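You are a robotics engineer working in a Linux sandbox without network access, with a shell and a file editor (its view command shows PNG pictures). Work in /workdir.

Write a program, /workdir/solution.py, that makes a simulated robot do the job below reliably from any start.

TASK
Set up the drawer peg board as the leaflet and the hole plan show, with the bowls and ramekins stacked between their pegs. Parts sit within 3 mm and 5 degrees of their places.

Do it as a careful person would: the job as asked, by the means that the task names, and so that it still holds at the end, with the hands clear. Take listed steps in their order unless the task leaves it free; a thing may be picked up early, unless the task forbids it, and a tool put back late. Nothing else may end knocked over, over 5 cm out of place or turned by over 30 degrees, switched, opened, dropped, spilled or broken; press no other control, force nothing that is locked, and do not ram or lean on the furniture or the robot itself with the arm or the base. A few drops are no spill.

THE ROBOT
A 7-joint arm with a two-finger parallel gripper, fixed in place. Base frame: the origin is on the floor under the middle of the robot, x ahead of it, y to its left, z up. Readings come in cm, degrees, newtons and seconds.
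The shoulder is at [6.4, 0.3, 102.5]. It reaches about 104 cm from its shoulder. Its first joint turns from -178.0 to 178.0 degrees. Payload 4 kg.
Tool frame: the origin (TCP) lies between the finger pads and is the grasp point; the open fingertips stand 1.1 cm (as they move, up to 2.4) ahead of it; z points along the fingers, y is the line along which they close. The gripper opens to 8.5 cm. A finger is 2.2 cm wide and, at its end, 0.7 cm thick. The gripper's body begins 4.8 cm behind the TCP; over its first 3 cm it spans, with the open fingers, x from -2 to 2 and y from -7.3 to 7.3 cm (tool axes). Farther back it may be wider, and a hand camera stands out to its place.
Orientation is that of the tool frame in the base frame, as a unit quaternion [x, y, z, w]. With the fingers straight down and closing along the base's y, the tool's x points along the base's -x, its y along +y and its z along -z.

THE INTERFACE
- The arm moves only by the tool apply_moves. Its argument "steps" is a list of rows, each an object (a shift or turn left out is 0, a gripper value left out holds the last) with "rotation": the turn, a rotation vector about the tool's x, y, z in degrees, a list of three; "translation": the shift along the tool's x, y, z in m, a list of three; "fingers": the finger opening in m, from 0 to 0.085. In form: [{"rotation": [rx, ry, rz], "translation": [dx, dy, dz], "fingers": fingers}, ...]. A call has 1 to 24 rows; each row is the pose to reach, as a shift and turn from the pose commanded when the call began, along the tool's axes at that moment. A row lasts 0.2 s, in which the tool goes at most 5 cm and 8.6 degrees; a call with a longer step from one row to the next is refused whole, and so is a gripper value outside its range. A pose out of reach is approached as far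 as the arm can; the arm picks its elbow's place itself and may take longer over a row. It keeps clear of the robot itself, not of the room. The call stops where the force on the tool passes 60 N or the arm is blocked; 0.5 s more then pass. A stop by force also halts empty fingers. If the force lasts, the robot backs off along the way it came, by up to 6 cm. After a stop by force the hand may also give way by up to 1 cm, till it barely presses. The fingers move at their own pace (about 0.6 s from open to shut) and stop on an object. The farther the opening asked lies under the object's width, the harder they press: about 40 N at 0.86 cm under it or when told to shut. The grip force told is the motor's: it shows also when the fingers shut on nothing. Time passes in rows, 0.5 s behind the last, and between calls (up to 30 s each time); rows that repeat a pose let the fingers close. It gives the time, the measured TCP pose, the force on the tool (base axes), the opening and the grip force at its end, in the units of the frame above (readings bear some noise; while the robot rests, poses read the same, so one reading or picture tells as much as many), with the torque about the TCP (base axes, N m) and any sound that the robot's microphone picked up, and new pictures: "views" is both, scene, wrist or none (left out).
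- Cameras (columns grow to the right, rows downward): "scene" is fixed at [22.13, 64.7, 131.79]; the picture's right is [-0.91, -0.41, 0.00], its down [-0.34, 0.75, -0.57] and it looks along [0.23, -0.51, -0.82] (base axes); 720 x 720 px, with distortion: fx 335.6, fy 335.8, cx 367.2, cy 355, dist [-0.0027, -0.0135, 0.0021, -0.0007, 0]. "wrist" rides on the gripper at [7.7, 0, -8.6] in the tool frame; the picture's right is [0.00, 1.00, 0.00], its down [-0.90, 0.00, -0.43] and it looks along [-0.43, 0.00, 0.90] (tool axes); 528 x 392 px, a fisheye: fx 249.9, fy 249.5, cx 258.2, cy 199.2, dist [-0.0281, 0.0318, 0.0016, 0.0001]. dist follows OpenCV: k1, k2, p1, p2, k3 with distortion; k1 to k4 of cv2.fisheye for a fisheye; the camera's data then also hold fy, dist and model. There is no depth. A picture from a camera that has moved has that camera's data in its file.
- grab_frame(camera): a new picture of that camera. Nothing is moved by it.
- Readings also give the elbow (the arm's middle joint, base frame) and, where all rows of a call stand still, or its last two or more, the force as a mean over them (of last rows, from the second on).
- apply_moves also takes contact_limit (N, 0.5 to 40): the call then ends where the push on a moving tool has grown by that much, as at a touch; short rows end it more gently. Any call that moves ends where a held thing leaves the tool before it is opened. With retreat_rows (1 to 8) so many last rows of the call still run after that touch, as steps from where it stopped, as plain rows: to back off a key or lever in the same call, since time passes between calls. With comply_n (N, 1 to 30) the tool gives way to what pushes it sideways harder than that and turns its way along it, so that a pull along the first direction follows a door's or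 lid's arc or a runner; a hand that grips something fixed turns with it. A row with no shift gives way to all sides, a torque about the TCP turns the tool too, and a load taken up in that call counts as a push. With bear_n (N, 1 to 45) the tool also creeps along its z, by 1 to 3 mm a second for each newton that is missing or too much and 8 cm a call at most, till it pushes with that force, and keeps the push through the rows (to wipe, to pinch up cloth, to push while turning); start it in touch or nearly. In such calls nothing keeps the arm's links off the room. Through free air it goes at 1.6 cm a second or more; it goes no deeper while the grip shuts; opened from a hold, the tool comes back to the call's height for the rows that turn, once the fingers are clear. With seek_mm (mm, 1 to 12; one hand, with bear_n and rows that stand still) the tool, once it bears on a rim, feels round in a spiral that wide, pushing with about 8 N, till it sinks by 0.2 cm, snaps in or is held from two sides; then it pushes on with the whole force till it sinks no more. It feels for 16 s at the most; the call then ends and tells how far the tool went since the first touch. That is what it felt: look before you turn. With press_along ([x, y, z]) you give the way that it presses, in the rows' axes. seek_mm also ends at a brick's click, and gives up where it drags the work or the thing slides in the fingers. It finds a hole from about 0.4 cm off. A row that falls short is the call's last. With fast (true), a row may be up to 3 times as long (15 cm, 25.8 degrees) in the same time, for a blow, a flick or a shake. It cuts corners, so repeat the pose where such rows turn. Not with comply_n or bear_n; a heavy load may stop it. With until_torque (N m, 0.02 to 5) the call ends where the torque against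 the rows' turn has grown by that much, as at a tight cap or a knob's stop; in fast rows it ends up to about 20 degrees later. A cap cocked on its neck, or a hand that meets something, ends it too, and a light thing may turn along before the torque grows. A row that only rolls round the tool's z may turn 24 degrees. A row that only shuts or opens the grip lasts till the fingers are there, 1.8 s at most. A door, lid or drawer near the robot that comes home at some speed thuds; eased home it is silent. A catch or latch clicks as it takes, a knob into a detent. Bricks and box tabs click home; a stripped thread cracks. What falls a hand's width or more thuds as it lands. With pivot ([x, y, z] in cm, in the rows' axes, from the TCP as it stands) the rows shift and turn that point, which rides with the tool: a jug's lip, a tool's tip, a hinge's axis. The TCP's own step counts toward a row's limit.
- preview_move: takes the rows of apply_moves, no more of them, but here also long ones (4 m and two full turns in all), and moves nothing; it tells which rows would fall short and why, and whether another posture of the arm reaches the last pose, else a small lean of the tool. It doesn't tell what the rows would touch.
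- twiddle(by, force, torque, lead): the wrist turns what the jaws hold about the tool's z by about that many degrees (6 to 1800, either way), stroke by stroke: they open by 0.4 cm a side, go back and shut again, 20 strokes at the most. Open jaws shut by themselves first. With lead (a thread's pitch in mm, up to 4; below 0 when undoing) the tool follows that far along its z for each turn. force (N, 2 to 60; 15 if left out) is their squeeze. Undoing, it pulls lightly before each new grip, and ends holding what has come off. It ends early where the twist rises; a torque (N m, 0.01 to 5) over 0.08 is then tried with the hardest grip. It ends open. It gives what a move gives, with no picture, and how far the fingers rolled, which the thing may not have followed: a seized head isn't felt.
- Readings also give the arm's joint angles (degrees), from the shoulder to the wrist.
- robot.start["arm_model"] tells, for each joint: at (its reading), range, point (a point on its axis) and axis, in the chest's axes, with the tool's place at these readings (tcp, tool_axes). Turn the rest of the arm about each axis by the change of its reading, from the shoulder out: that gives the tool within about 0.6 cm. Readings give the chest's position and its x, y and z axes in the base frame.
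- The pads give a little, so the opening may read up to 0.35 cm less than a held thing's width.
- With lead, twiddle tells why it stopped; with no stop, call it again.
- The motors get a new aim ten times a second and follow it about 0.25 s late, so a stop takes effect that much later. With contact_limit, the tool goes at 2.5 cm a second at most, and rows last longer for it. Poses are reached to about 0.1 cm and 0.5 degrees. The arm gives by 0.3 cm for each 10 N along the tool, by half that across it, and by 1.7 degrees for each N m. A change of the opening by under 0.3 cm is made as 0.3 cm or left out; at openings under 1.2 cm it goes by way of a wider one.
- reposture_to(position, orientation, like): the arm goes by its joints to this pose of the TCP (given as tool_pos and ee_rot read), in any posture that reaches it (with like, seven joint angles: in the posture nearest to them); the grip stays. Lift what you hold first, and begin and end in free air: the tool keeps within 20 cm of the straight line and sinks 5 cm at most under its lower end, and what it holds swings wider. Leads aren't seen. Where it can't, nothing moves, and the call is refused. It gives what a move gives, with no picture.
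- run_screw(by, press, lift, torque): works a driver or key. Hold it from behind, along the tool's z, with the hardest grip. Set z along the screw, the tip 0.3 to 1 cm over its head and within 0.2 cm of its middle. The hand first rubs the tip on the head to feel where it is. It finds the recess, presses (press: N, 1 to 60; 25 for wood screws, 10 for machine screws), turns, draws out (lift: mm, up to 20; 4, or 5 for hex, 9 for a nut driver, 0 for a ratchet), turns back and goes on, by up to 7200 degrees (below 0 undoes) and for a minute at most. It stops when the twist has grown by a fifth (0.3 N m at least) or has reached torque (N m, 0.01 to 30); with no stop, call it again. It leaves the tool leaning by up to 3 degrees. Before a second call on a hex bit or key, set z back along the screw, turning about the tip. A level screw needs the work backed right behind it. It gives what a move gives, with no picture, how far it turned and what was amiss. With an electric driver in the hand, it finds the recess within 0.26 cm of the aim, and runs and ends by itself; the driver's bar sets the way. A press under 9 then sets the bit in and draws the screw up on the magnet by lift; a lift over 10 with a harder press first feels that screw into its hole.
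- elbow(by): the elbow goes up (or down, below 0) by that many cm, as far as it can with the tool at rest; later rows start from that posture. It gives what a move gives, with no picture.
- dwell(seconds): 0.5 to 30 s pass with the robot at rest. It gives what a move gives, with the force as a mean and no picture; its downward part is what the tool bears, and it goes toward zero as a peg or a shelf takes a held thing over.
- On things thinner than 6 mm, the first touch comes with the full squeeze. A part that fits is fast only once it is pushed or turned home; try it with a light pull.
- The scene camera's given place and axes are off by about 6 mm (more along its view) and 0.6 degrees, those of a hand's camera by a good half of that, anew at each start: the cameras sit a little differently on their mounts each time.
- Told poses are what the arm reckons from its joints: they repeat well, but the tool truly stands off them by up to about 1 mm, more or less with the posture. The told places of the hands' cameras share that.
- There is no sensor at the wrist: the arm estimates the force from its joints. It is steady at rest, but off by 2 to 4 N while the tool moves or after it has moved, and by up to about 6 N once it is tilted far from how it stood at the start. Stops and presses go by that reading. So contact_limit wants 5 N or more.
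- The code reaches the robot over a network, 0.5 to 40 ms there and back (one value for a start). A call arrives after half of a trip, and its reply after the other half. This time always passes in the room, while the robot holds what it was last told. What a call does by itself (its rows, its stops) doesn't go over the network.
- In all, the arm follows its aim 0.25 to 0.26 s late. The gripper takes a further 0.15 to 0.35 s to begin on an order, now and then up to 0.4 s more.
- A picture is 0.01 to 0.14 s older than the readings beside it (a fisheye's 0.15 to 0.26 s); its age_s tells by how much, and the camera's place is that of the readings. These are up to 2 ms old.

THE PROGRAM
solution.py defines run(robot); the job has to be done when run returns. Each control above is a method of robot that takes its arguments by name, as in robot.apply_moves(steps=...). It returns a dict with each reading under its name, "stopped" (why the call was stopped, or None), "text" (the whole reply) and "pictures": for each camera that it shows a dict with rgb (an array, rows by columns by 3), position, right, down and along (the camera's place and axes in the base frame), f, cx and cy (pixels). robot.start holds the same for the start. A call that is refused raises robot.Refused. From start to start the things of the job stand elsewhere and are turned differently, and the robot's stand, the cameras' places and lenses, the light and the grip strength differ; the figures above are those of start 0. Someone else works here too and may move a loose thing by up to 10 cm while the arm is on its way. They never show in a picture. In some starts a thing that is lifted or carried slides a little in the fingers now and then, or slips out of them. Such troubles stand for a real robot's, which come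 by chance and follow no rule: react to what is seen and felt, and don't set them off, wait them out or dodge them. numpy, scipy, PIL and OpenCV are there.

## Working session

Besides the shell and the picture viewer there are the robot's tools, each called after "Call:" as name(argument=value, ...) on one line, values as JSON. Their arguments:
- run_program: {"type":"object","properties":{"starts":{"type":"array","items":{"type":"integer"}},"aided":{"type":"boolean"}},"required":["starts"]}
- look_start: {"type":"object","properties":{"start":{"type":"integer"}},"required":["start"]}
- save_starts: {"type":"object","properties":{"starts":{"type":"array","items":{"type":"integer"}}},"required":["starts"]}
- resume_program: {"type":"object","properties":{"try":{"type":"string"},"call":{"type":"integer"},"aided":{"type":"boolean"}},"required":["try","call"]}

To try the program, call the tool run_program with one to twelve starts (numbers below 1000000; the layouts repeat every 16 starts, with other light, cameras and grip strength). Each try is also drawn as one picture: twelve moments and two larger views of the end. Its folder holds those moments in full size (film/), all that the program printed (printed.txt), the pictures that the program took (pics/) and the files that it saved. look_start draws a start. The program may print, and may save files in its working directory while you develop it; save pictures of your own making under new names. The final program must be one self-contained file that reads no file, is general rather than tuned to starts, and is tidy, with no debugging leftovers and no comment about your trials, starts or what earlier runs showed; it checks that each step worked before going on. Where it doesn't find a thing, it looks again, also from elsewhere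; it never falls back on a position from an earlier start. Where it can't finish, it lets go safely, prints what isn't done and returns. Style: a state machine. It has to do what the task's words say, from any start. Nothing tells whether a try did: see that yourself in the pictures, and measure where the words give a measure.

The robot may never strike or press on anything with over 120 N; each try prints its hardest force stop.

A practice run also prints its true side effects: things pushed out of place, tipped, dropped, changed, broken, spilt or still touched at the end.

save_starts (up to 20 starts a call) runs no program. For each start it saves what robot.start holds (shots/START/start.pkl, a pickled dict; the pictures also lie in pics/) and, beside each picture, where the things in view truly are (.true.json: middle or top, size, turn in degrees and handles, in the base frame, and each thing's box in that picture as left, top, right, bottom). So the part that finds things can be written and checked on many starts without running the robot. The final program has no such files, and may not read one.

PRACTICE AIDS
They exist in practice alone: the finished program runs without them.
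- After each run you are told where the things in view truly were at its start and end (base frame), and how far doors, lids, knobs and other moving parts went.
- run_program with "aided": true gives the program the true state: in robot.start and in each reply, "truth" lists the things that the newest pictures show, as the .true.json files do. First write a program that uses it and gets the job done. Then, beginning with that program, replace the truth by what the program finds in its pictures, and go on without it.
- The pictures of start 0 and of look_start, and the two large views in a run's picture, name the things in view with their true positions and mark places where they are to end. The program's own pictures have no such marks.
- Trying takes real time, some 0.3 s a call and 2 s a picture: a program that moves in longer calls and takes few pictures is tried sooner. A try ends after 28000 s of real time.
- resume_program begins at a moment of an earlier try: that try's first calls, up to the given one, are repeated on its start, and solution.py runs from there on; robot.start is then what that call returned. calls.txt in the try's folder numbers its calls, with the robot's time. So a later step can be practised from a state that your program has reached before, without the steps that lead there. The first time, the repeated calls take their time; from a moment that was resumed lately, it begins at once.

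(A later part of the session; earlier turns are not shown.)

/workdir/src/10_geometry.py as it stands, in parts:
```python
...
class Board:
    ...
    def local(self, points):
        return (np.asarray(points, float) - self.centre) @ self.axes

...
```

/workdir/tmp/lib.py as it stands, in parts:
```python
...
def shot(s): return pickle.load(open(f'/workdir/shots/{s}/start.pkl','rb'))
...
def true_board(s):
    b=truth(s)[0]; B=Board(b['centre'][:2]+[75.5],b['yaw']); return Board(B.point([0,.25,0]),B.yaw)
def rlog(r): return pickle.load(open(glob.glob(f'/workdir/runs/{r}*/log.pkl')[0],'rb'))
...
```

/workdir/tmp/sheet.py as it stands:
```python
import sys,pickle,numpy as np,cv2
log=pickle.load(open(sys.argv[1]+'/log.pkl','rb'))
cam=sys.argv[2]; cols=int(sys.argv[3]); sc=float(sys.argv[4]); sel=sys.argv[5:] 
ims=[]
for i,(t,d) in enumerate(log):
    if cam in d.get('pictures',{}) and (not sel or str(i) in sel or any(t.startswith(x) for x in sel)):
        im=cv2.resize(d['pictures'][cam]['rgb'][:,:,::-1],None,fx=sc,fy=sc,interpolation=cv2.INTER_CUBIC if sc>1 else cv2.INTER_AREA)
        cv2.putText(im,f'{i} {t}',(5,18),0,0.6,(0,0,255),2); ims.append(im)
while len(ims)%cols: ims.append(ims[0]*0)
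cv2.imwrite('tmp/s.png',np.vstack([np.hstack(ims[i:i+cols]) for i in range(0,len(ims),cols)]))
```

```bash
cd /workdir; grep -v "trim" runs/009_start4/printed.txt | sed -e 's/stopped in row \([0-9]*\): the force.*/TOUCH \1/; s/apply_ //' | cut -c1-170 | sed -n 12,200p
```

```text
blue [array([-26.67,  -9.99,   3.5 ]), array([-26.79,   9.2 ,   3.5 ])]
teal [array([ 26.56, -11.7 ,   2.35]), array([41.  , -5.05,  2.35]), array([29.16,  9.67,  2.35])]
ramekin [array([ 40.59, -17.75,   1.72]), array([-31.16, -20.79,   1.72])]
=== blue 0
  [12] n=22 t=446.3 p=[14.96, 55.36, 89.5] F=[-1.0, -0.4, 0.5] op=2.64 g=0.0 q=[73, 28, -10, 110, 20, 12, 72]   
  [13] n=3 t=447.4 p=[14.99, 55.34, 89.51] F=[-0.9, -0.4, 0.5] op=2.64 g=0.1 q=[73, 28, -10, 110, 20, 12, 72] PIC  
   rim [-0.    0.09  0.  ] 0.8636363636363636
  [14] n=7 t=449.4 p=[14.74, 53.98, 82.61] F=[-1.4, -1.3, 0.2] op=2.64 g=0.0 q=[80, 35, 0, 116, 22, -1, 68] PIC  
   rim [-0.01  0.04  0.  ] 0.6138613861386139
   truth [([15.9, 61.6, 76.6], 0, [74.0, 79.2])]
  [15] n=8 t=451.6 p=[14.91, 55.48, 79.97] F=[-0.4, -2.3, 0.7] op=2.64 g=0.0 q=[82, 40, 2, 114, 22, -4, 68]   
   touch False
  [16] n=2 t=453.0 p=[14.94, 55.51, 80.04] F=[0.2, -1.1, 1.4] op=0.43 g=34.3 q=[82, 39, 2, 114, 22, -5, 68] PIC  
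   truth [([15.8, 61.6, 76.6], 0, [74.0, 79.2])]
  [17] n=9 t=455.3 p=[14.88, 55.46, 92.46] F=[-1.1, -1.8, -1.7] op=0.43 g=33.9 q=[69, 26, -15, 108, 21, 18, 72] PIC  
   held [0.   4.78 4.06] [ 0.02 -0.2   0.08] n [ 1.82 -0.25 -0.14] world [15.8  61.55 91.32] 2.0 share 0.82 0.52
   truth [([15.8, 61.4, 88.8], 2, [85.9, 91.7])]
  [18] n=10 t=457.9 p=[27.47, 49.55, 91.43] F=[-0.8, -0.3, -2.0] op=0.43 g=33.1 q=[90, 25, 20, 112, 22, 16, 41] PIC  
   held [0.   4.84 4.1 ] [-0.    0.06  0.05] n [0.01 0.1  0.06] world [31.93 53.96 90.48] 0.2 share 0.73 0.47
   truth [([31.8, 53.9, 88.0], 1, [85.3, 90.6])]
   board 8 [-0.09  0.02  0.05] -0.07 0.08
  [19] n=4 t=459.3 p=[27.44, 49.49, 85.98] F=[0.6, -0.9, -1.5] op=0.43 g=34.2 q=[93, 32, 24, 116, 23, 7, 37]   
  [20] n=18 t=463.6 p=[27.44, 49.58, 81.44] F=[-0.9, -0.2, 0.7] op=0.43 g=34.3 q=[95, 40, 28, 118, 22, -2, 35]  TOUCH 18
   touch True rim at [-10.01  -3.95   5.03]
  [21] n=2 t=464.5 p=[27.44, 49.58, 81.44] F=[-1.1, -0.3, 0.7] op=0.43 g=34.4 q=[95, 40, 28, 118, 22, -2, 35] PIC  
   held [-0.01  4.83  3.97] [-0.01 -0.01 -0.13] n [-0.05 -0.62 -0.38] world [31.86 53.93 80.65] 0.8 share 0.61 0.39
   truth [([31.9, 53.9, 78.1], 0, [75.5, 80.7])]
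  [22] n=2 t=465.9 p=[27.44, 49.58, 81.43] F=[-1.2, -0.5, 0.6] op=1.58 g=0.1 q=[95, 40, 28, 118, 22, -2, 35]   
   truth [([31.9, 53.9, 78.1], 0, [75.5, 80.7])]
  [23] n=5 t=467.5 p=[26.31, 48.44, 83.97] F=[-1.2, -0.3, -0.7] op=1.58 g=0.0 q=[97, 35, 29, 119, 22, 1, 35]   
  [24] n=7 t=469.4 p=[26.27, 48.45, 92.03] F=[-1.4, -1.2, 0.5] op=1.58 g=0.1 q=[94, 24, 23, 115, 23, 16, 39] PIC  
   truth [([31.9, 53.9, 78.1], 0, [75.5, 80.7])]
   placed [0.02 0.02 5.02] 0.8275569655163005 0.8
=== blue 1
  [25] n=11 t=472.2 p=[27.65, 69.18, 89.53] F=[-2.5, 0.1, 0.5] op=2.61 g=0.0 q=[66, 46, -12, 75, 17, 31, 78] PIC  
   rim [-0.03  0.04  0.  ] 0.918918918918919
  [26] n=7 t=474.2 p=[27.19, 67.8, 82.69] F=[-1.7, -1.3, 1.9] op=2.61 g=0.0 q=[68, 50, -9, 82, 20, 20, 74] PIC  
   rim [-0.    0.03  0.  ] 0.6666666666666666
   truth [([29.3, 75.1, 76.6], 0, [74.0, 79.2])]
  [27] n=8 t=476.4 p=[27.61, 69.26, 79.86] F=[-1.0, -1.1, 2.1] op=2.61 g=0.0 q=[68, 54, -8, 79, 20, 19, 74]   
   touch False
  [28] n=2 t=477.9 p=[27.6, 69.31, 80.04] F=[-2.1, -1.3, 3.1] op=0.49 g=34.6 q=[68, 53, -8, 79, 20, 18, 74] PIC  
   truth [([29.4, 75.1, 76.6], 0, [74.0, 79.2])]
  [29] n=9 t=480.2 p=[27.5, 69.17, 92.49] F=[-0.2, -0.4, -1.3] op=0.43 g=34.6 q=[65, 44, -14, 73, 18, 35, 77] PIC  
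   held [-0.05  4.81  4.09] [-0.12 -0.15  0.24] n [ 1.52 -0.16 -0.11] world [29.41 75.09 91.37] 1.4 share 0.81 0.52
   truth [([29.3, 74.9, 88.9], 2, [86.0, 91.7])]
  [30] n=10 t=482.9 p=[27.39, 49.6, 91.42] F=[-1.4, -1.8, -1.3] op=0.49 g=34.8 q=[90, 26, 20, 112, 25, 17, 38] PIC  
   held [-0.05  4.82  4.07] [ 0.    0.01 -0.02] n [0.27 0.19 0.11] world [31.89 53.93 90.52] 0.2 share 0.7 0.45
   truth [([31.9, 53.9, 78.1], 0, [75.5, 80.7]), ([31.8, 53.9, 88.0], 1, [85.4, 90.7])]
   board 1 [-0.02  0.02 -0.01] 0.0 0.0
  [31] n=4 t=484.3 p=[27.33, 49.56, 85.85] F=[-0.1, 0.3, -1.8] op=0.43 g=34.5 q=[94, 33, 26, 116, 27, 6, 32]   
  [32] n=18 t=487.3 p=[27.36, 49.62, 83.08] F=[-0.8, -0.5, 0.6] op=0.43 g=34.1 q=[96, 37, 28, 117, 27, 1, 31]  TOUCH 12
   touch True rim at [-10.02  -4.01   6.72]
  [33] n=2 t=488.2 p=[27.35, 49.61, 83.08] F=[-0.8, -0.2, 0.6] op=0.43 g=34.4 q=[96, 37, 28, 117, 27, 1, 31] PIC  
   held [0.34 3.6  1.99] [ 0.39 -1.22 -2.08] n [0.49 2.73 1.69] world [30.04 52.74 83.32] 3.2 share 0.57 0.35
   truth [([31.9, 53.9, 78.1], 0, [75.5, 80.7]), ([31.8, 53.9, 79.8], 0, [77.1, 82.4])]
  [34] n=2 t=489.7 p=[27.42, 49.57, 83.14] F=[-0.3, -2.0, 2.4] op=1.58 g=0.1 q=[96, 37, 28, 117, 27, 1, 31]   
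   truth [([31.9, 53.9, 78.1], 0, [75.5, 80.7]), ([31.7, 53.8, 79.2], 0, [76.6, 81.8])]
  [35] n=5 t=491.2 p=[26.28, 48.45, 85.58] F=[-1.2, 1.1, -1.0] op=1.58 g=0.2 q=[98, 33, 28, 118, 27, 5, 31]   
  [36] n=7 t=493.1 p=[26.23, 48.47, 93.59] F=[0.2, 0.0, 0.4] op=1.58 g=0.2 q=[93, 22, 21, 113, 26, 20, 37] PIC  
   truth [([31.9, 53.9, 78.1], 0, [75.5, 80.7]), ([31.8, 53.8, 79.2], 0, [76.6, 81.8])]
   placed [-0.21 -0.11  6.17] 0.9795205914075862 0.7017543859649122
=== teal 0
  [37] n=14 t=496.5 p=[47.66, 20.34, 89.54] F=[0.1, 1.6, 1.0] op=2.61 g=0.1 q=[21, 19, -5, 128, 26, 3, 65] PIC  
   rim [-0.01  0.07  0.  ] 0.925
  [38] n=8 t=498.7 p=[46.4, 19.8, 81.63] F=[-0.3, 2.5, 1.0] op=2.61 g=0.1 q=[36, 31, 13, 135, 23, -17, 66] PIC  
   rim [ 0.   -0.01  0.  ] 0.8301886792452831
   truth [([52.1, 22.6, 76.0], 0, [74.0, 78.0])]
  [39] n=8 t=500.9 p=[47.79, 20.43, 78.98] F=[-1.9, -0.2, 1.8] op=2.61 g=0.0 q=[35, 36, 12, 133, 20, -21, 69]   
   touch False
  [40] n=2 t=502.3 p=[47.8, 20.44, 79.06] F=[-1.4, 0.6, 3.1] op=0.49 g=33.6 q=[35, 36, 12, 133, 20, -21, 69] PIC  
   truth [([52.1, 22.6, 76.0], 0, [74.0, 78.0])]
  [41] n=9 t=504.6 p=[47.72, 20.4, 91.56] F=[-1.1, 0.6, -0.5] op=0.49 g=33.8 q=[16, 16, -12, 126, 24, 8, 67] PIC  
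   held [-0.03  3.53  3.54] [-0.08 -0.11  0.1 ] n [ 1.03 -0.21 -0.12] world [52.07 22.52 90.3 ] 1.1 share 0.88 0.54
   truth [([51.9, 22.5, 88.4], 2, [86.3, 90.5])]
  [42] n=12 t=507.6 p=[43.95, 46.24, 90.62] F=[-0.9, -0.9, -1.0] op=0.49 g=34.8 q=[49, 30, -6, 104, 28, 16, 57] PIC  
   held [-0.02  3.51  3.48] [ 0.01 -0.02 -0.06] n [ 0.33 -0.33 -0.2 ] world [47.4  49.61 89.51] 0.5 share 0.81 0.5
   truth [([47.3, 49.6, 87.5], 0, [85.5, 89.6])]
   board 14 [0.01 0.01 0.05] -0.07 0.1
  [43] n=4 t=509.1 p=[43.97, 46.27, 86.13] F=[-1.7, -0.9, -0.2] op=0.49 g=33.8 q=[53, 35, 0, 107, 30, 7, 53]   
  [44] n=21 t=513.8 p=[44.1, 46.27, 80.47] F=[-0.3, 0.8, 4.3] op=0.49 g=34.4 q=[59, 42, 9, 109, 30, -3, 51]   
   touch False rim at [4.1  4.1  3.91]
  [45] n=2 t=514.7 p=[44.1, 46.27, 80.47] F=[-0.4, 0.7, 4.1] op=0.49 g=34.2 q=[59, 42, 9, 109, 30, -3, 51] PIC  
   held [-0.07  3.64  3.81] [-0.05  0.13  0.32] n [-1.03 -0.46 -0.3 ] world [47.8  49.81 79.22] 1.9 share 0.71 0.45
   truth [([47.5, 49.6, 77.5], 0, [75.5, 79.5])]
  [46] n=2 t=516.1 p=[44.11, 46.28, 80.27] F=[-1.4, 0.0, 1.2] op=1.58 g=0.0 q=[58, 42, 8, 109, 30, -3, 51]   
   truth [([47.5, 49.7, 77.5], 0, [75.5, 79.5])]
  [47] n=5 t=517.7 p=[42.9, 45.15, 82.79] F=[-0.1, -1.4, 0.7] op=1.58 g=0.0 q=[58, 38, 7, 112, 30, -1, 51]   
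  [48] n=7 t=519.6 p=[42.84, 45.1, 90.81] F=[-1.4, -1.0, -0.4] op=1.58 g=0.0 q=[48, 28, -6, 107, 30, 14, 55] PIC  
   truth [([47.5, 49.7, 77.5], 0, [75.5, 79.5])]
   placed [0.26 0.11 3.72] 0.6571306255916614 0.7666666666666667
=== teal 1
  [49] n=14 t=523.0 p=[62.28, 15.61, 89.51] F=[0.0, 2.4, 0.7] op=2.61 g=0.1 q=[8, 31, -11, 106, 21, 14, 72] PIC  
   rim [-0.    0.03  0.  ] 0.9083333333333333
  [50] n=8 t=525.2 p=[60.88, 15.26, 81.69] F=[-0.5, -0.1, 1.1] op=2.61 g=0.1 q=[15, 38, 0, 113, 23, -1, 68] PIC  
   rim [-0.02  0.02  0.  ] 0.839622641509434
   truth []
  [51] n=8 t=527.4 p=[62.29, 15.82, 78.97] F=[-1.3, 0.4, 0.9] op=2.61 g=0.1 q=[16, 42, 1, 110, 23, -3, 67]   
   touch False
  [52] n=2 t=528.7 p=[62.43, 15.78, 79.02] F=[0.6, 1.3, 2.5] op=0.49 g=34.0 q=[17, 42, 2, 110, 22, -3, 67] PIC  
   truth []
  [53] n=9 t=531.1 p=[62.29, 15.73, 91.47] F=[0.2, 0.2, 0.6] op=0.49 g=34.1 q=[6, 29, -13, 104, 21, 18, 70] PIC  
   held [-0.11  3.58  3.63] [-0.   -0.08  0.19] n [ 0.89 -0.32 -0.18] world [67.07 16.92 90.15] 1.1 share 0.91 0.56
   truth []
  [54] n=14 t=534.5 p=[43.9, 46.23, 90.61] F=[-0.5, 0.1, 0.1] op=0.49 g=34.4 q=[46, 31, -9, 104, 30, 16, 55] PIC  
   held [ 3.9  -1.48 -9.56] [  4.01  -5.06 -13.19] n [23.62 11.84  7.55] world [36.74 44.51 98.  ] 28.2 share 0.0 0.0
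   truth []
   board 10 [-0.03  0.01  0.01] -0.03 0.11
  [55] n=7 t=537.0 p=[57.17, 52.04, 82.07] F=[-1.4, -1.5, 1.4] op=0.49 g=34.2 q=[81, 64, 47, 101, 13, -28, 50]   
  [56] n=21 t=539.4 p=[57.28, 51.94, 80.01] F=[-1.6, -1.5, 3.2] op=0.49 g=34.1 q=[80, 66, 46, 101, 12, -29, 49]  TOUCH 9
   touch True rim at [4.14 4.08 7.55]
  [57] n=2 t=540.3 p=[57.29, 51.97, 80.14] F=[1.0, -1.2, 2.9] op=0.49 g=34.4 q=[80, 66, 46, 101, 11, -29, 49] PIC  
   held [ 3.9  -1.48 -9.56] [-0.  0. -0.] n [-0. -0.  0.] world [47.57 49.65 83.15] 0.1 share 0.0 0.0
   truth [([46.2, 50.6, 77.5], 0, [75.5, 79.5])]
  [58] n=2 t=541.7 p=[57.17, 51.97, 80.08] F=[0.2, -1.5, 2.7] op=1.58 g=0.9 q=[80, 66, 46, 101, 11, -29, 49]   
   truth [([46.2, 50.6, 77.5], 0, [75.5, 79.5])]
  [59] n=5 t=543.2 p=[55.14, 50.6, 81.61] F=[-0.9, -1.0, 0.1] op=1.58 g=0.4 q=[83, 64, 48, 106, 10, -31, 50]   
  [60] n=7 t=545.2 p=[55.06, 50.54, 89.61] F=[-0.7, 0.1, 0.9] op=1.58 g=0.0 q=[83, 52, 48, 106, 18, -24, 52] PIC  
   truth [([46.2, 50.6, 77.5], 0, [75.5, 79.5])]
   placed [-1.29  0.85  3.87] 2.8891771277244738 0.9387755102040817
=== teal 2
  [61] n=10 t=548.1 p=[64.9, 33.34, 89.48] F=[-1.2, 0.9, 0.6] op=2.61 g=0.1 q=[18, 41, -19, 87, 30, 25, 66] PIC  
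   rim [0.01 0.07 0.  ] 0.9166666666666666
  [62] n=8 t=550.3 p=[63.66, 32.68, 81.53] F=[-2.0, -0.5, 1.1] op=2.61 g=0.1 q=[23, 46, -10, 93, 34, 12, 60] PIC  
   rim [0.04 0.02 0.  ] 0.7142857142857143
   truth []
  [63] n=7 t=552.3 p=[64.92, 33.46, 79.09] F=[-2.4, 1.1, 0.6] op=2.61 g=0.0 q=[24, 50, -9, 90, 34, 11, 60]   
   touch False
  [64] n=2 t=553.6 p=[64.94, 33.48, 79.13] F=[-1.6, 1.2, 1.0] op=0.49 g=33.9 q=[24, 50, -9, 91, 34, 11, 60] PIC  
   truth []
  [65] n=9 t=555.9 p=[64.88, 33.42, 91.59] F=[-1.7, 0.4, 1.2] op=0.49 g=34.3 q=[17, 40, -22, 85, 30, 29, 67] PIC  
   held [-0.02  3.54  3.68] [ 0.01 -0.07  0.13] n [ 1.15 -0.37 -0.22] world [69.17 35.82 90.21] 1.3 share 0.8 0.5
   truth []
  [66] n=12 t=559.0 p=[43.88, 46.19, 90.61] F=[-0.7, 0.3, -1.3] op=0.49 g=34.1 q=[44, 31, -12, 104, 38, 17, 48] PIC  
   held [0.16 3.17 3.05] [ 0.18 -0.37 -0.64] n [-1.21  1.56  0.95] world [46.83 49.33 89.71] 2.3 share 0.63 0.38
   truth [([46.2, 50.6, 77.5], 0, [75.5, 79.5])]
   board 9 [-0.    0.    0.02] -0.06 0.11
  [67] n=4 t=560.4 p=[44.46, 46.6, 85.95] F=[-1.3, -0.9, 0.4] op=0.49 g=34.3 q=[50, 36, -5, 104, 42, 13, 44]   
  [68] n=21 t=563.8 p=[44.44, 46.65, 82.6] F=[-1.3, -0.4, 1.2] op=0.49 g=34.0 q=[55, 40, 2, 106, 43, 6, 40]  TOUCH 14
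   touch True rim at [3.89 4.06 6.11]
  [69] n=2 t=564.7 p=[44.49, 46.59, 82.62] F=[-1.0, -0.4, 0.5] op=0.49 g=33.9 q=[55, 40, 2, 106, 43, 6, 40] PIC  
   held [-0.53  5.3   7.24] [-0.69  2.13  4.2 ] n [ -1.26 -22.14 -12.94] world [50.79 51.99 79.15] 26.6 share 0.34 0.29
   truth [([46.8, 50.3, 77.9], 17, [74.7, 81.2])]
  [70] n=2 t=566.0 p=[44.54, 46.56, 82.6] F=[-2.0, -0.3, -0.7] op=1.58 g=0.5 q=[54, 40, 2, 105, 43, 7, 40]   
   truth [([46.4, 50.1, 77.6], 4, [75.2, 80.0])]
  [71] n=5 t=567.5 p=[43.41, 45.58, 85.2] F=[0.0, -1.1, 0.1] op=1.58 g=0.1 q=[53, 35, -1, 107, 43, 10, 41]   
  [72] n=7 t=569.4 p=[43.33, 45.54, 93.17] F=[-0.5, -0.2, -0.6] op=1.58 g=0.1 q=[43, 28, -16, 102, 36, 24, 50] PIC  
   truth [([46.3, 50.1, 77.5], 0, [75.5, 79.5])]
   placed [-1.23  0.29  4.94] 1.4554236092235338 0.7083333333333334
=== ramekin 0 52.410265523916465
pitch 0
  [73] n=20 t=574.0 p=[57.67, 8.33, 89.18] F=[0.0, 0.2, 0.2] op=7.1 g=0.0 q=[13, 37, 6, 84, -4, 59, 4]   
  [74] n=7 t=576.0 p=[57.66, 8.33, 82.21] F=[-0.1, -0.2, 1.5] op=7.1 g=0.2 q=[13, 42, 7, 89, -6, 49, 5] PIC  
   rim [0.1  0.06 0.  ] 0.8666666666666667
  [75] n=2 t=576.9 p=[57.85, 8.4, 80.57] F=[-0.9, 0.9, 2.0] op=7.1 g=0.1 q=[13, 44, 7, 89, -6, 47, 5]   
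  [76] n=7 t=578.9 p=[57.83, 8.47, 77.62] F=[-1.2, 0.0, 1.0] op=7.1 g=0.0 q=[13, 47, 6, 90, -7, 44, 5]   
   touch False
  [77] n=2 t=580.7 p=[57.83, 8.45, 77.66] F=[-1.1, 0.3, 1.2] op=5.48 g=36.6 q=[13, 47, 6, 90, -7, 44, 5] PIC  
  [78] n=8 t=582.8 p=[57.73, 8.38, 89.68] F=[-1.0, 0.5, -1.6] op=5.48 g=37.0 q=[13, 36, 7, 84, -5, 60, 4] PIC  
   held [0.18 0.01 0.3 ] [ 0.18 -0.05 -0.09] n [-0.04  0.08 -0.  ] share 0.89 0.58
   held [ 0.08 -0.01  0.39] [ 0.08 -0.07  0.  ] n [-0.  0. -0.] share 0.85 0.57
  [79] n=16 t=586.6 p=[47.43, 38.33, 89.41] F=[-0.3, 0.2, 0.4] op=5.48 g=36.1 q=[35, 43, -14, 74, 11, 65, 39] PIC  
   held [-0.15 -0.07  0.63] [-0.23 -0.06  0.24] n [ 0.13 -3.6  -0.  ] share 0.88 0.61
   held [ 0.04 -0.07  0.39] [-0.05 -0.05 -0.  ] n [-0.  0. -0.] share 0.69 0.46
   board 10 [ 0.02 -0.01  0.03] 0.01 0.16
  [80] n=2 t=587.7 p=[47.44, 38.3, 87.92] F=[-0.7, 1.8, -0.2] op=5.48 g=36.5 q=[35, 44, -14, 75, 11, 63, 39]   
  [81] n=24 t=593.2 p=[47.57, 38.34, 79.17] F=[-0.1, 1.1, 0.8] op=5.48 g=36.8 q=[36, 50, -12, 79, 11, 51, 39]  TOUCH 24
   touch True rim at [12.06 -3.87  3.27]
  [82] n=2 t=594.1 p=[47.57, 38.34, 79.17] F=[0.0, 1.0, 0.6] op=5.48 g=36.9 q=[36, 50, -12, 79, 11, 51, 39] PIC  
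  [83] n=2 t=595.5 p=[47.57, 38.34, 79.17] F=[-0.2, 0.9, 0.4] op=6.4 g=0.2 q=[36, 50, -12, 79, 11, 51, 39]   
  [84] n=8 t=597.6 p=[47.43, 38.32, 90.52] F=[-1.1, 0.7, 1.3] op=6.4 g=0.1 q=[36, 42, -13, 73, 10, 66, 40] PIC  
   placed [ 0.05 -0.22  2.67] 9.983463639997796 0.7166666666666667
   placed [ 0.1  -0.19  2.75] 0.0 0.6833333333333333
=== ramekin 1 57.16353683289536
pitch 0
  [85] n=14 t=601.0 p=[5.13, 57.33, 89.11] F=[0.0, 1.1, 0.4] op=7.0 g=0.1 q=[83, 44, -15, 71, 12, 66, -8]   
  [86] n=7 t=603.0 p=[5.25, 57.3, 82.11] F=[-0.5, 0.6, 0.4] op=7.0 g=0.1 q=[84, 49, -14, 76, 13, 56, -9] PIC  
   rim [-0.05 -0.09  0.  ] 0.8583333333333333
  [87] n=2 t=603.9 p=[5.18, 57.25, 80.49] F=[-1.0, 1.1, 0.1] op=7.0 g=0.1 q=[84, 50, -14, 77, 13, 54, -9]   
  [88] n=7 t=605.9 p=[4.95, 57.08, 77.63] F=[-1.1, 0.1, 1.0] op=7.0 g=0.0 q=[84, 52, -13, 78, 14, 51, -10]   
   touch False
  [89] n=2 t=607.9 p=[4.95, 57.07, 77.68] F=[-1.4, 0.6, 0.9] op=5.48 g=36.3 q=[84, 52, -13, 78, 14, 51, -10] PIC  
  [90] n=8 t=610.1 p=[4.95, 56.99, 89.64] F=[-1.0, 0.5, 0.5] op=5.48 g=36.9 q=[83, 43, -15, 72, 12, 66, -8] PIC  
   held [ 0.12 -0.09  0.33] [ 0.14 -0.15 -0.07] n [-1.63 -0.86 -0.01] share 0.84 0.56
   held [ 0.01 -0.03  0.4 ] [ 0.03 -0.09 -0.  ] n [ 0. -0. -0.] share 0.71 0.48
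  [91] n=17 t=614.0 p=[47.37, 38.24, 89.48] F=[0.6, 0.5, 0.0] op=5.48 g=36.7 q=[35, 42, -14, 74, 10, 65, 39] PIC  
   held [ 0.16 -0.02  0.35] [ 0.15  0.01 -0.05] n [ 0.44 -1.29 -0.01] share 0.87 0.57
   held [ 0.12 -0.08  0.4 ] [ 0.11 -0.06  0.  ] n [ 0. -0.  0.] share 0.59 0.39
   board 9 [0.   0.01 0.02] 0.02 0.13
```

```bash
cd /workdir && python3 tmp/sheet.py runs/009_start4 wrist 6 0.62 over near shut lifted carry down left
```

```text
(no output)
```

View /workdir/tmp/s.png

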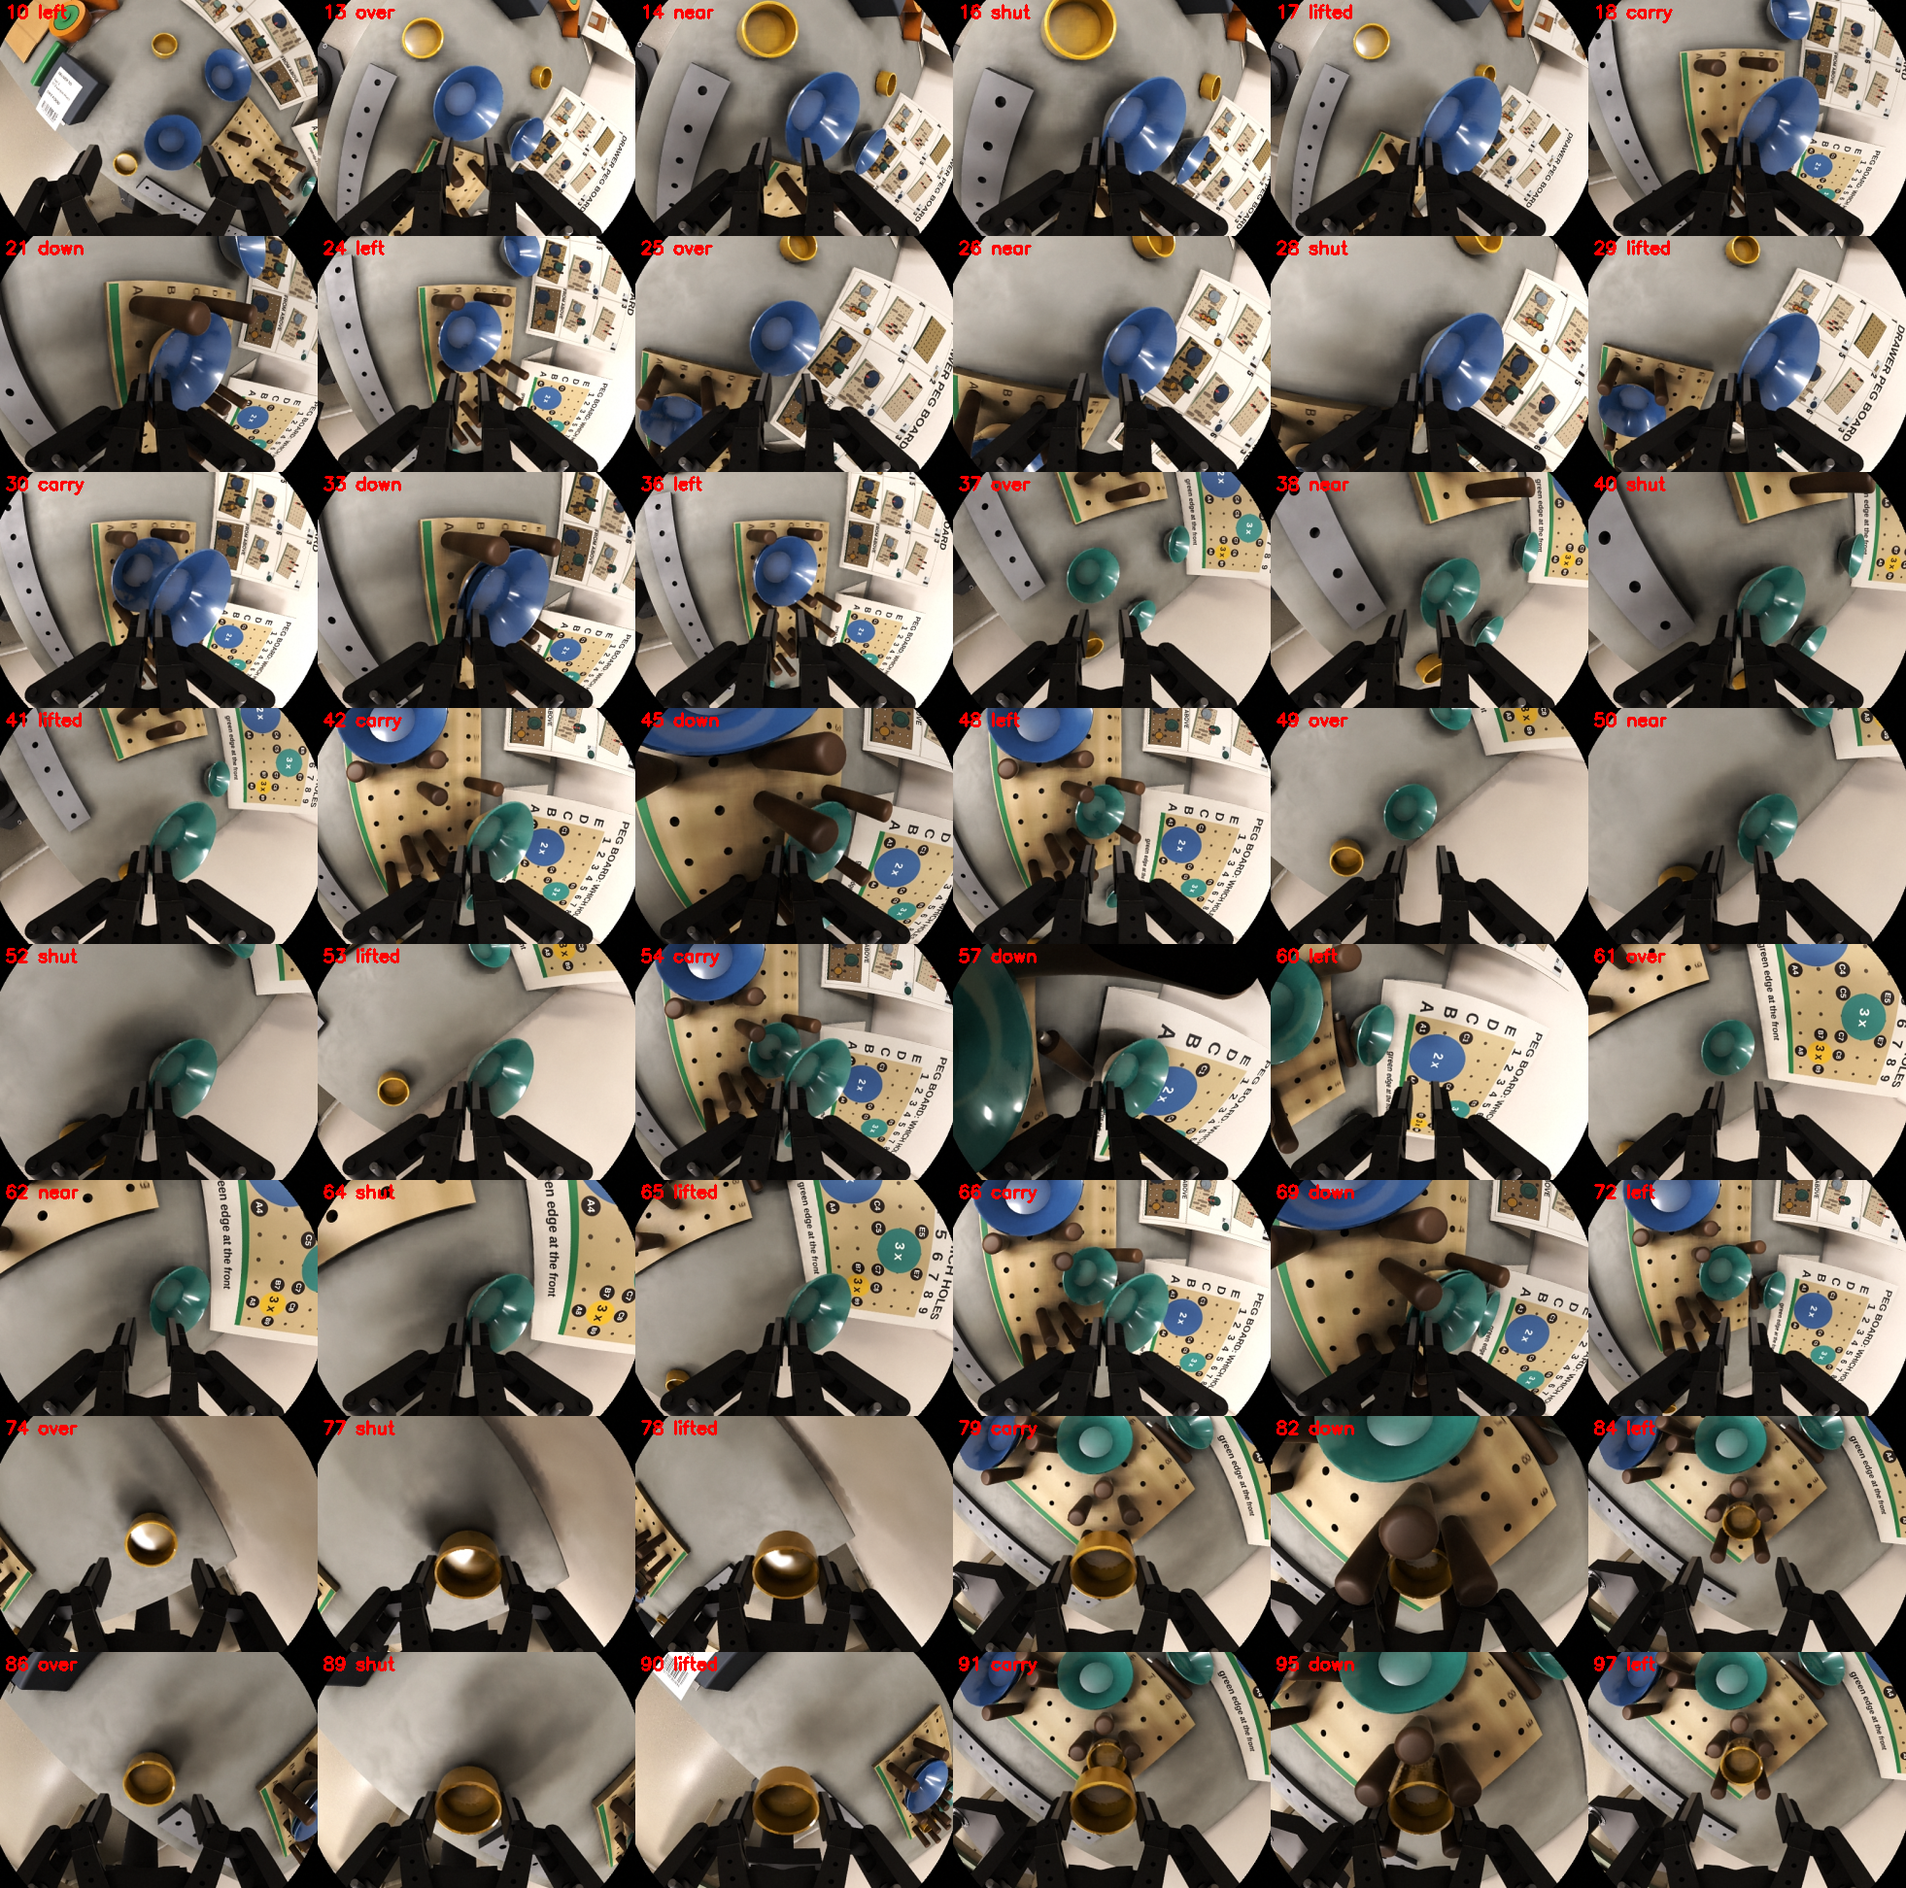

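```bash
cd /workdir && ls runs/009_start4/film; python3 - <<'EOF'
exec(open('tmp/lib.py').read())
for s in range(16):
    d=shot(s); B=true_board(s); p=d['pictures']['scene']['position']; print(s,p,B.local(p),d['tool_pos'],d['joint angles'],d['chest position'],B.local([6,0,102]))
print(rlog('009_start4')[-1][1]['text'])
EOF
```

```text
00_0s.png
01_30s.png
02_68s.png
03_94s.png
04_120s.png
05_153s.png
06_212s.png
07_263s.png
08_326s.png
09_405s.png
10_537s.png
11_629s.png
0 [ 22.13  64.7  131.79] [-38.28 -11.32  56.29] [46.98, -2.72, 106.69] [124.6, -43.2, 82.3, 88.1, 43.1, 96.5, 141.1] [-0.0, -0.0, 102.48] [  8.04 -59.28  26.5 ]
1 [ 39.93  64.73 147.76] [-23.29  16.17  72.26] [30.21, 34.61, 106.74] [53.8, 15.6, -1.5, 84.2, 0.4, 80.3, 124.7] [-0.0, -0.01, 102.47] [  0.91 -52.79  26.5 ]
2 [ 40.02  49.9  147.7 ] [-18.38   7.72  72.2 ] [22.35, 40.2, 105.56] [66.9, 17.4, -1.0, 83.9, 0.3, 78.8, 112.0] [-0.01, 0.01, 102.48] [ -8.18 -51.8   26.5 ]
3 [ 39.96  64.91 131.7 ] [-13.45   9.19  56.2 ] [26.66, 37.44, 102.83] [58.8, 17.5, -2.9, 88.8, 0.9, 73.7, 118.1] [0.02, -0.01, 102.47] [ 16.79 -57.53  26.5 ]
4 [ 39.95  64.81 131.72] [-11.92   9.48  56.22] [0.17, 37.68, 106.28] [98.3, 10.0, -0.4, 92.2, 0.1, 77.6, 81.3] [-0.01, 0.02, 102.48] [  9.9  -60.35  26.5 ]
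5 [ 39.94  49.86 131.71] [-8.21  7.6  56.21] [28.4, 36.18, 107.17] [57.4, 15.8, -0.9, 83.0, 0.2, 81.1, 121.6] [-0.02, 0.02, 102.48] [  6.13 -50.98  26.5 ]
6 [  5.23  49.77 147.78] [-42.74 -50.64  72.28] [45.25, 19.05, 106.34] [-4.8, 23.5, -46.4, 81.2, 17.0, 82.4, 138.5] [-0.0, 0.0, 102.47] [  6.98 -48.14  26.5 ]
7 [ 39.95  64.89 147.7 ] [-12.63   4.51  72.2 ] [27.01, 33.41, 105.89] [56.1, 12.0, -2.0, 90.5, 0.4, 77.3, 122.0] [-0.0, 0.01, 102.48] [ 10.47 -64.99  26.5 ]
8 [ 40.05  64.82 147.72] [-25.57  11.45  72.22] [29.07, 32.11, 99.84] [49.6, 15.0, -5.8, 98.3, 1.7, 66.9, 124.1] [0.0, -0.01, 102.49] [ -2.6  -58.07  26.5 ]
9 [ 40.02  64.86 131.7 ] [-20.68   5.98  56.2 ] [37.85, 26.13, 101.33] [28.6, 16.8, -14.1, 93.4, 4.3, 70.3, 136.5] [-0.0, 0.01, 102.48] [ -1.33 -64.66  26.5 ]
10 [  5.34  64.65 131.96] [-59.96 -51.67  56.46] [53.75, 14.9, 98.17] [-7.8, 35.7, -44.2, 79.1, 25.0, 75.1, 142.8] [0.02, -0.01, 102.49] [  4.7  -52.14  26.5 ]
11 [ 39.99  64.8  131.72] [-11.56   3.52  56.22] [11.63, 41.95, 101.08] [81.9, 17.6, -0.3, 92.0, 0.1, 70.3, 97.7] [-0.02, 0.02, 102.48] [  2.81 -68.23  26.5 ]
12 [  5.36  49.74 131.88] [-37.93 -47.16  56.38] [39.95, -22.48, 108.56] [-11.5, 13.6, 29.1, 84.9, -6.6, 83.2, -139.3] [0.01, -0.01, 102.49] [ 11.79 -45.65  26.5 ]
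13 [ 40.02  49.84 147.71] [-15.62   6.06  72.21] [44.88, 10.05, 108.91] [-27.5, 21.8, -61.3, 83.2, 19.1, 86.1, 146.7] [0.01, -0.0, 102.48] [ -7.55 -53.74  26.5 ]
14 [ 39.93  64.82 147.72] [-15.76  13.43  72.22] [15.64, 43.21, 106.7] [73.9, 18.5, -4.9, 80.3, 1.6, 81.2, 101.1] [-0.02, -0.01, 102.47] [  6.08 -56.39  26.5 ]
15 [ 39.99  64.87 131.7 ] [-23.73   2.94  56.2 ] [53.5, 2.88, 103.17] [-32.1, 38.6, -67.6, 77.6, 35.3, 86.3, 147.4] [-0.02, 0.01, 102.47] [  1.73 -65.73  26.5 ]
clock: 628.7
tool_pos: [32.44, 39.73, 97.21]
ee_rot: [0.965, 0.07, 0.253, -0.015]
wrist_force: [-0.5, -0.3, 1.2]
ft_torque: [-0.04, 0.04, 0.07]
opening: 6.4
grasp_force: 0.0
joint angles: [96.4, 20.3, 31.0, 106.9, 22.5, 42.8, -75.1]
elbow: [5.01, 14.89, 141.79]
joints allow a turn about the tool's z of: [10.0, -270.0]
chest position: [-0.01, 0.02, 102.48]
chest axes: [[1.0, 0.0, 0.0], [0.0, 1.0, 0.0], [0.0, 0.0, 1.0]]
stops so far: 1
stopped in row 14: the arm was blocked (arm near the robot's body); the commanded pose is now the measured one
```

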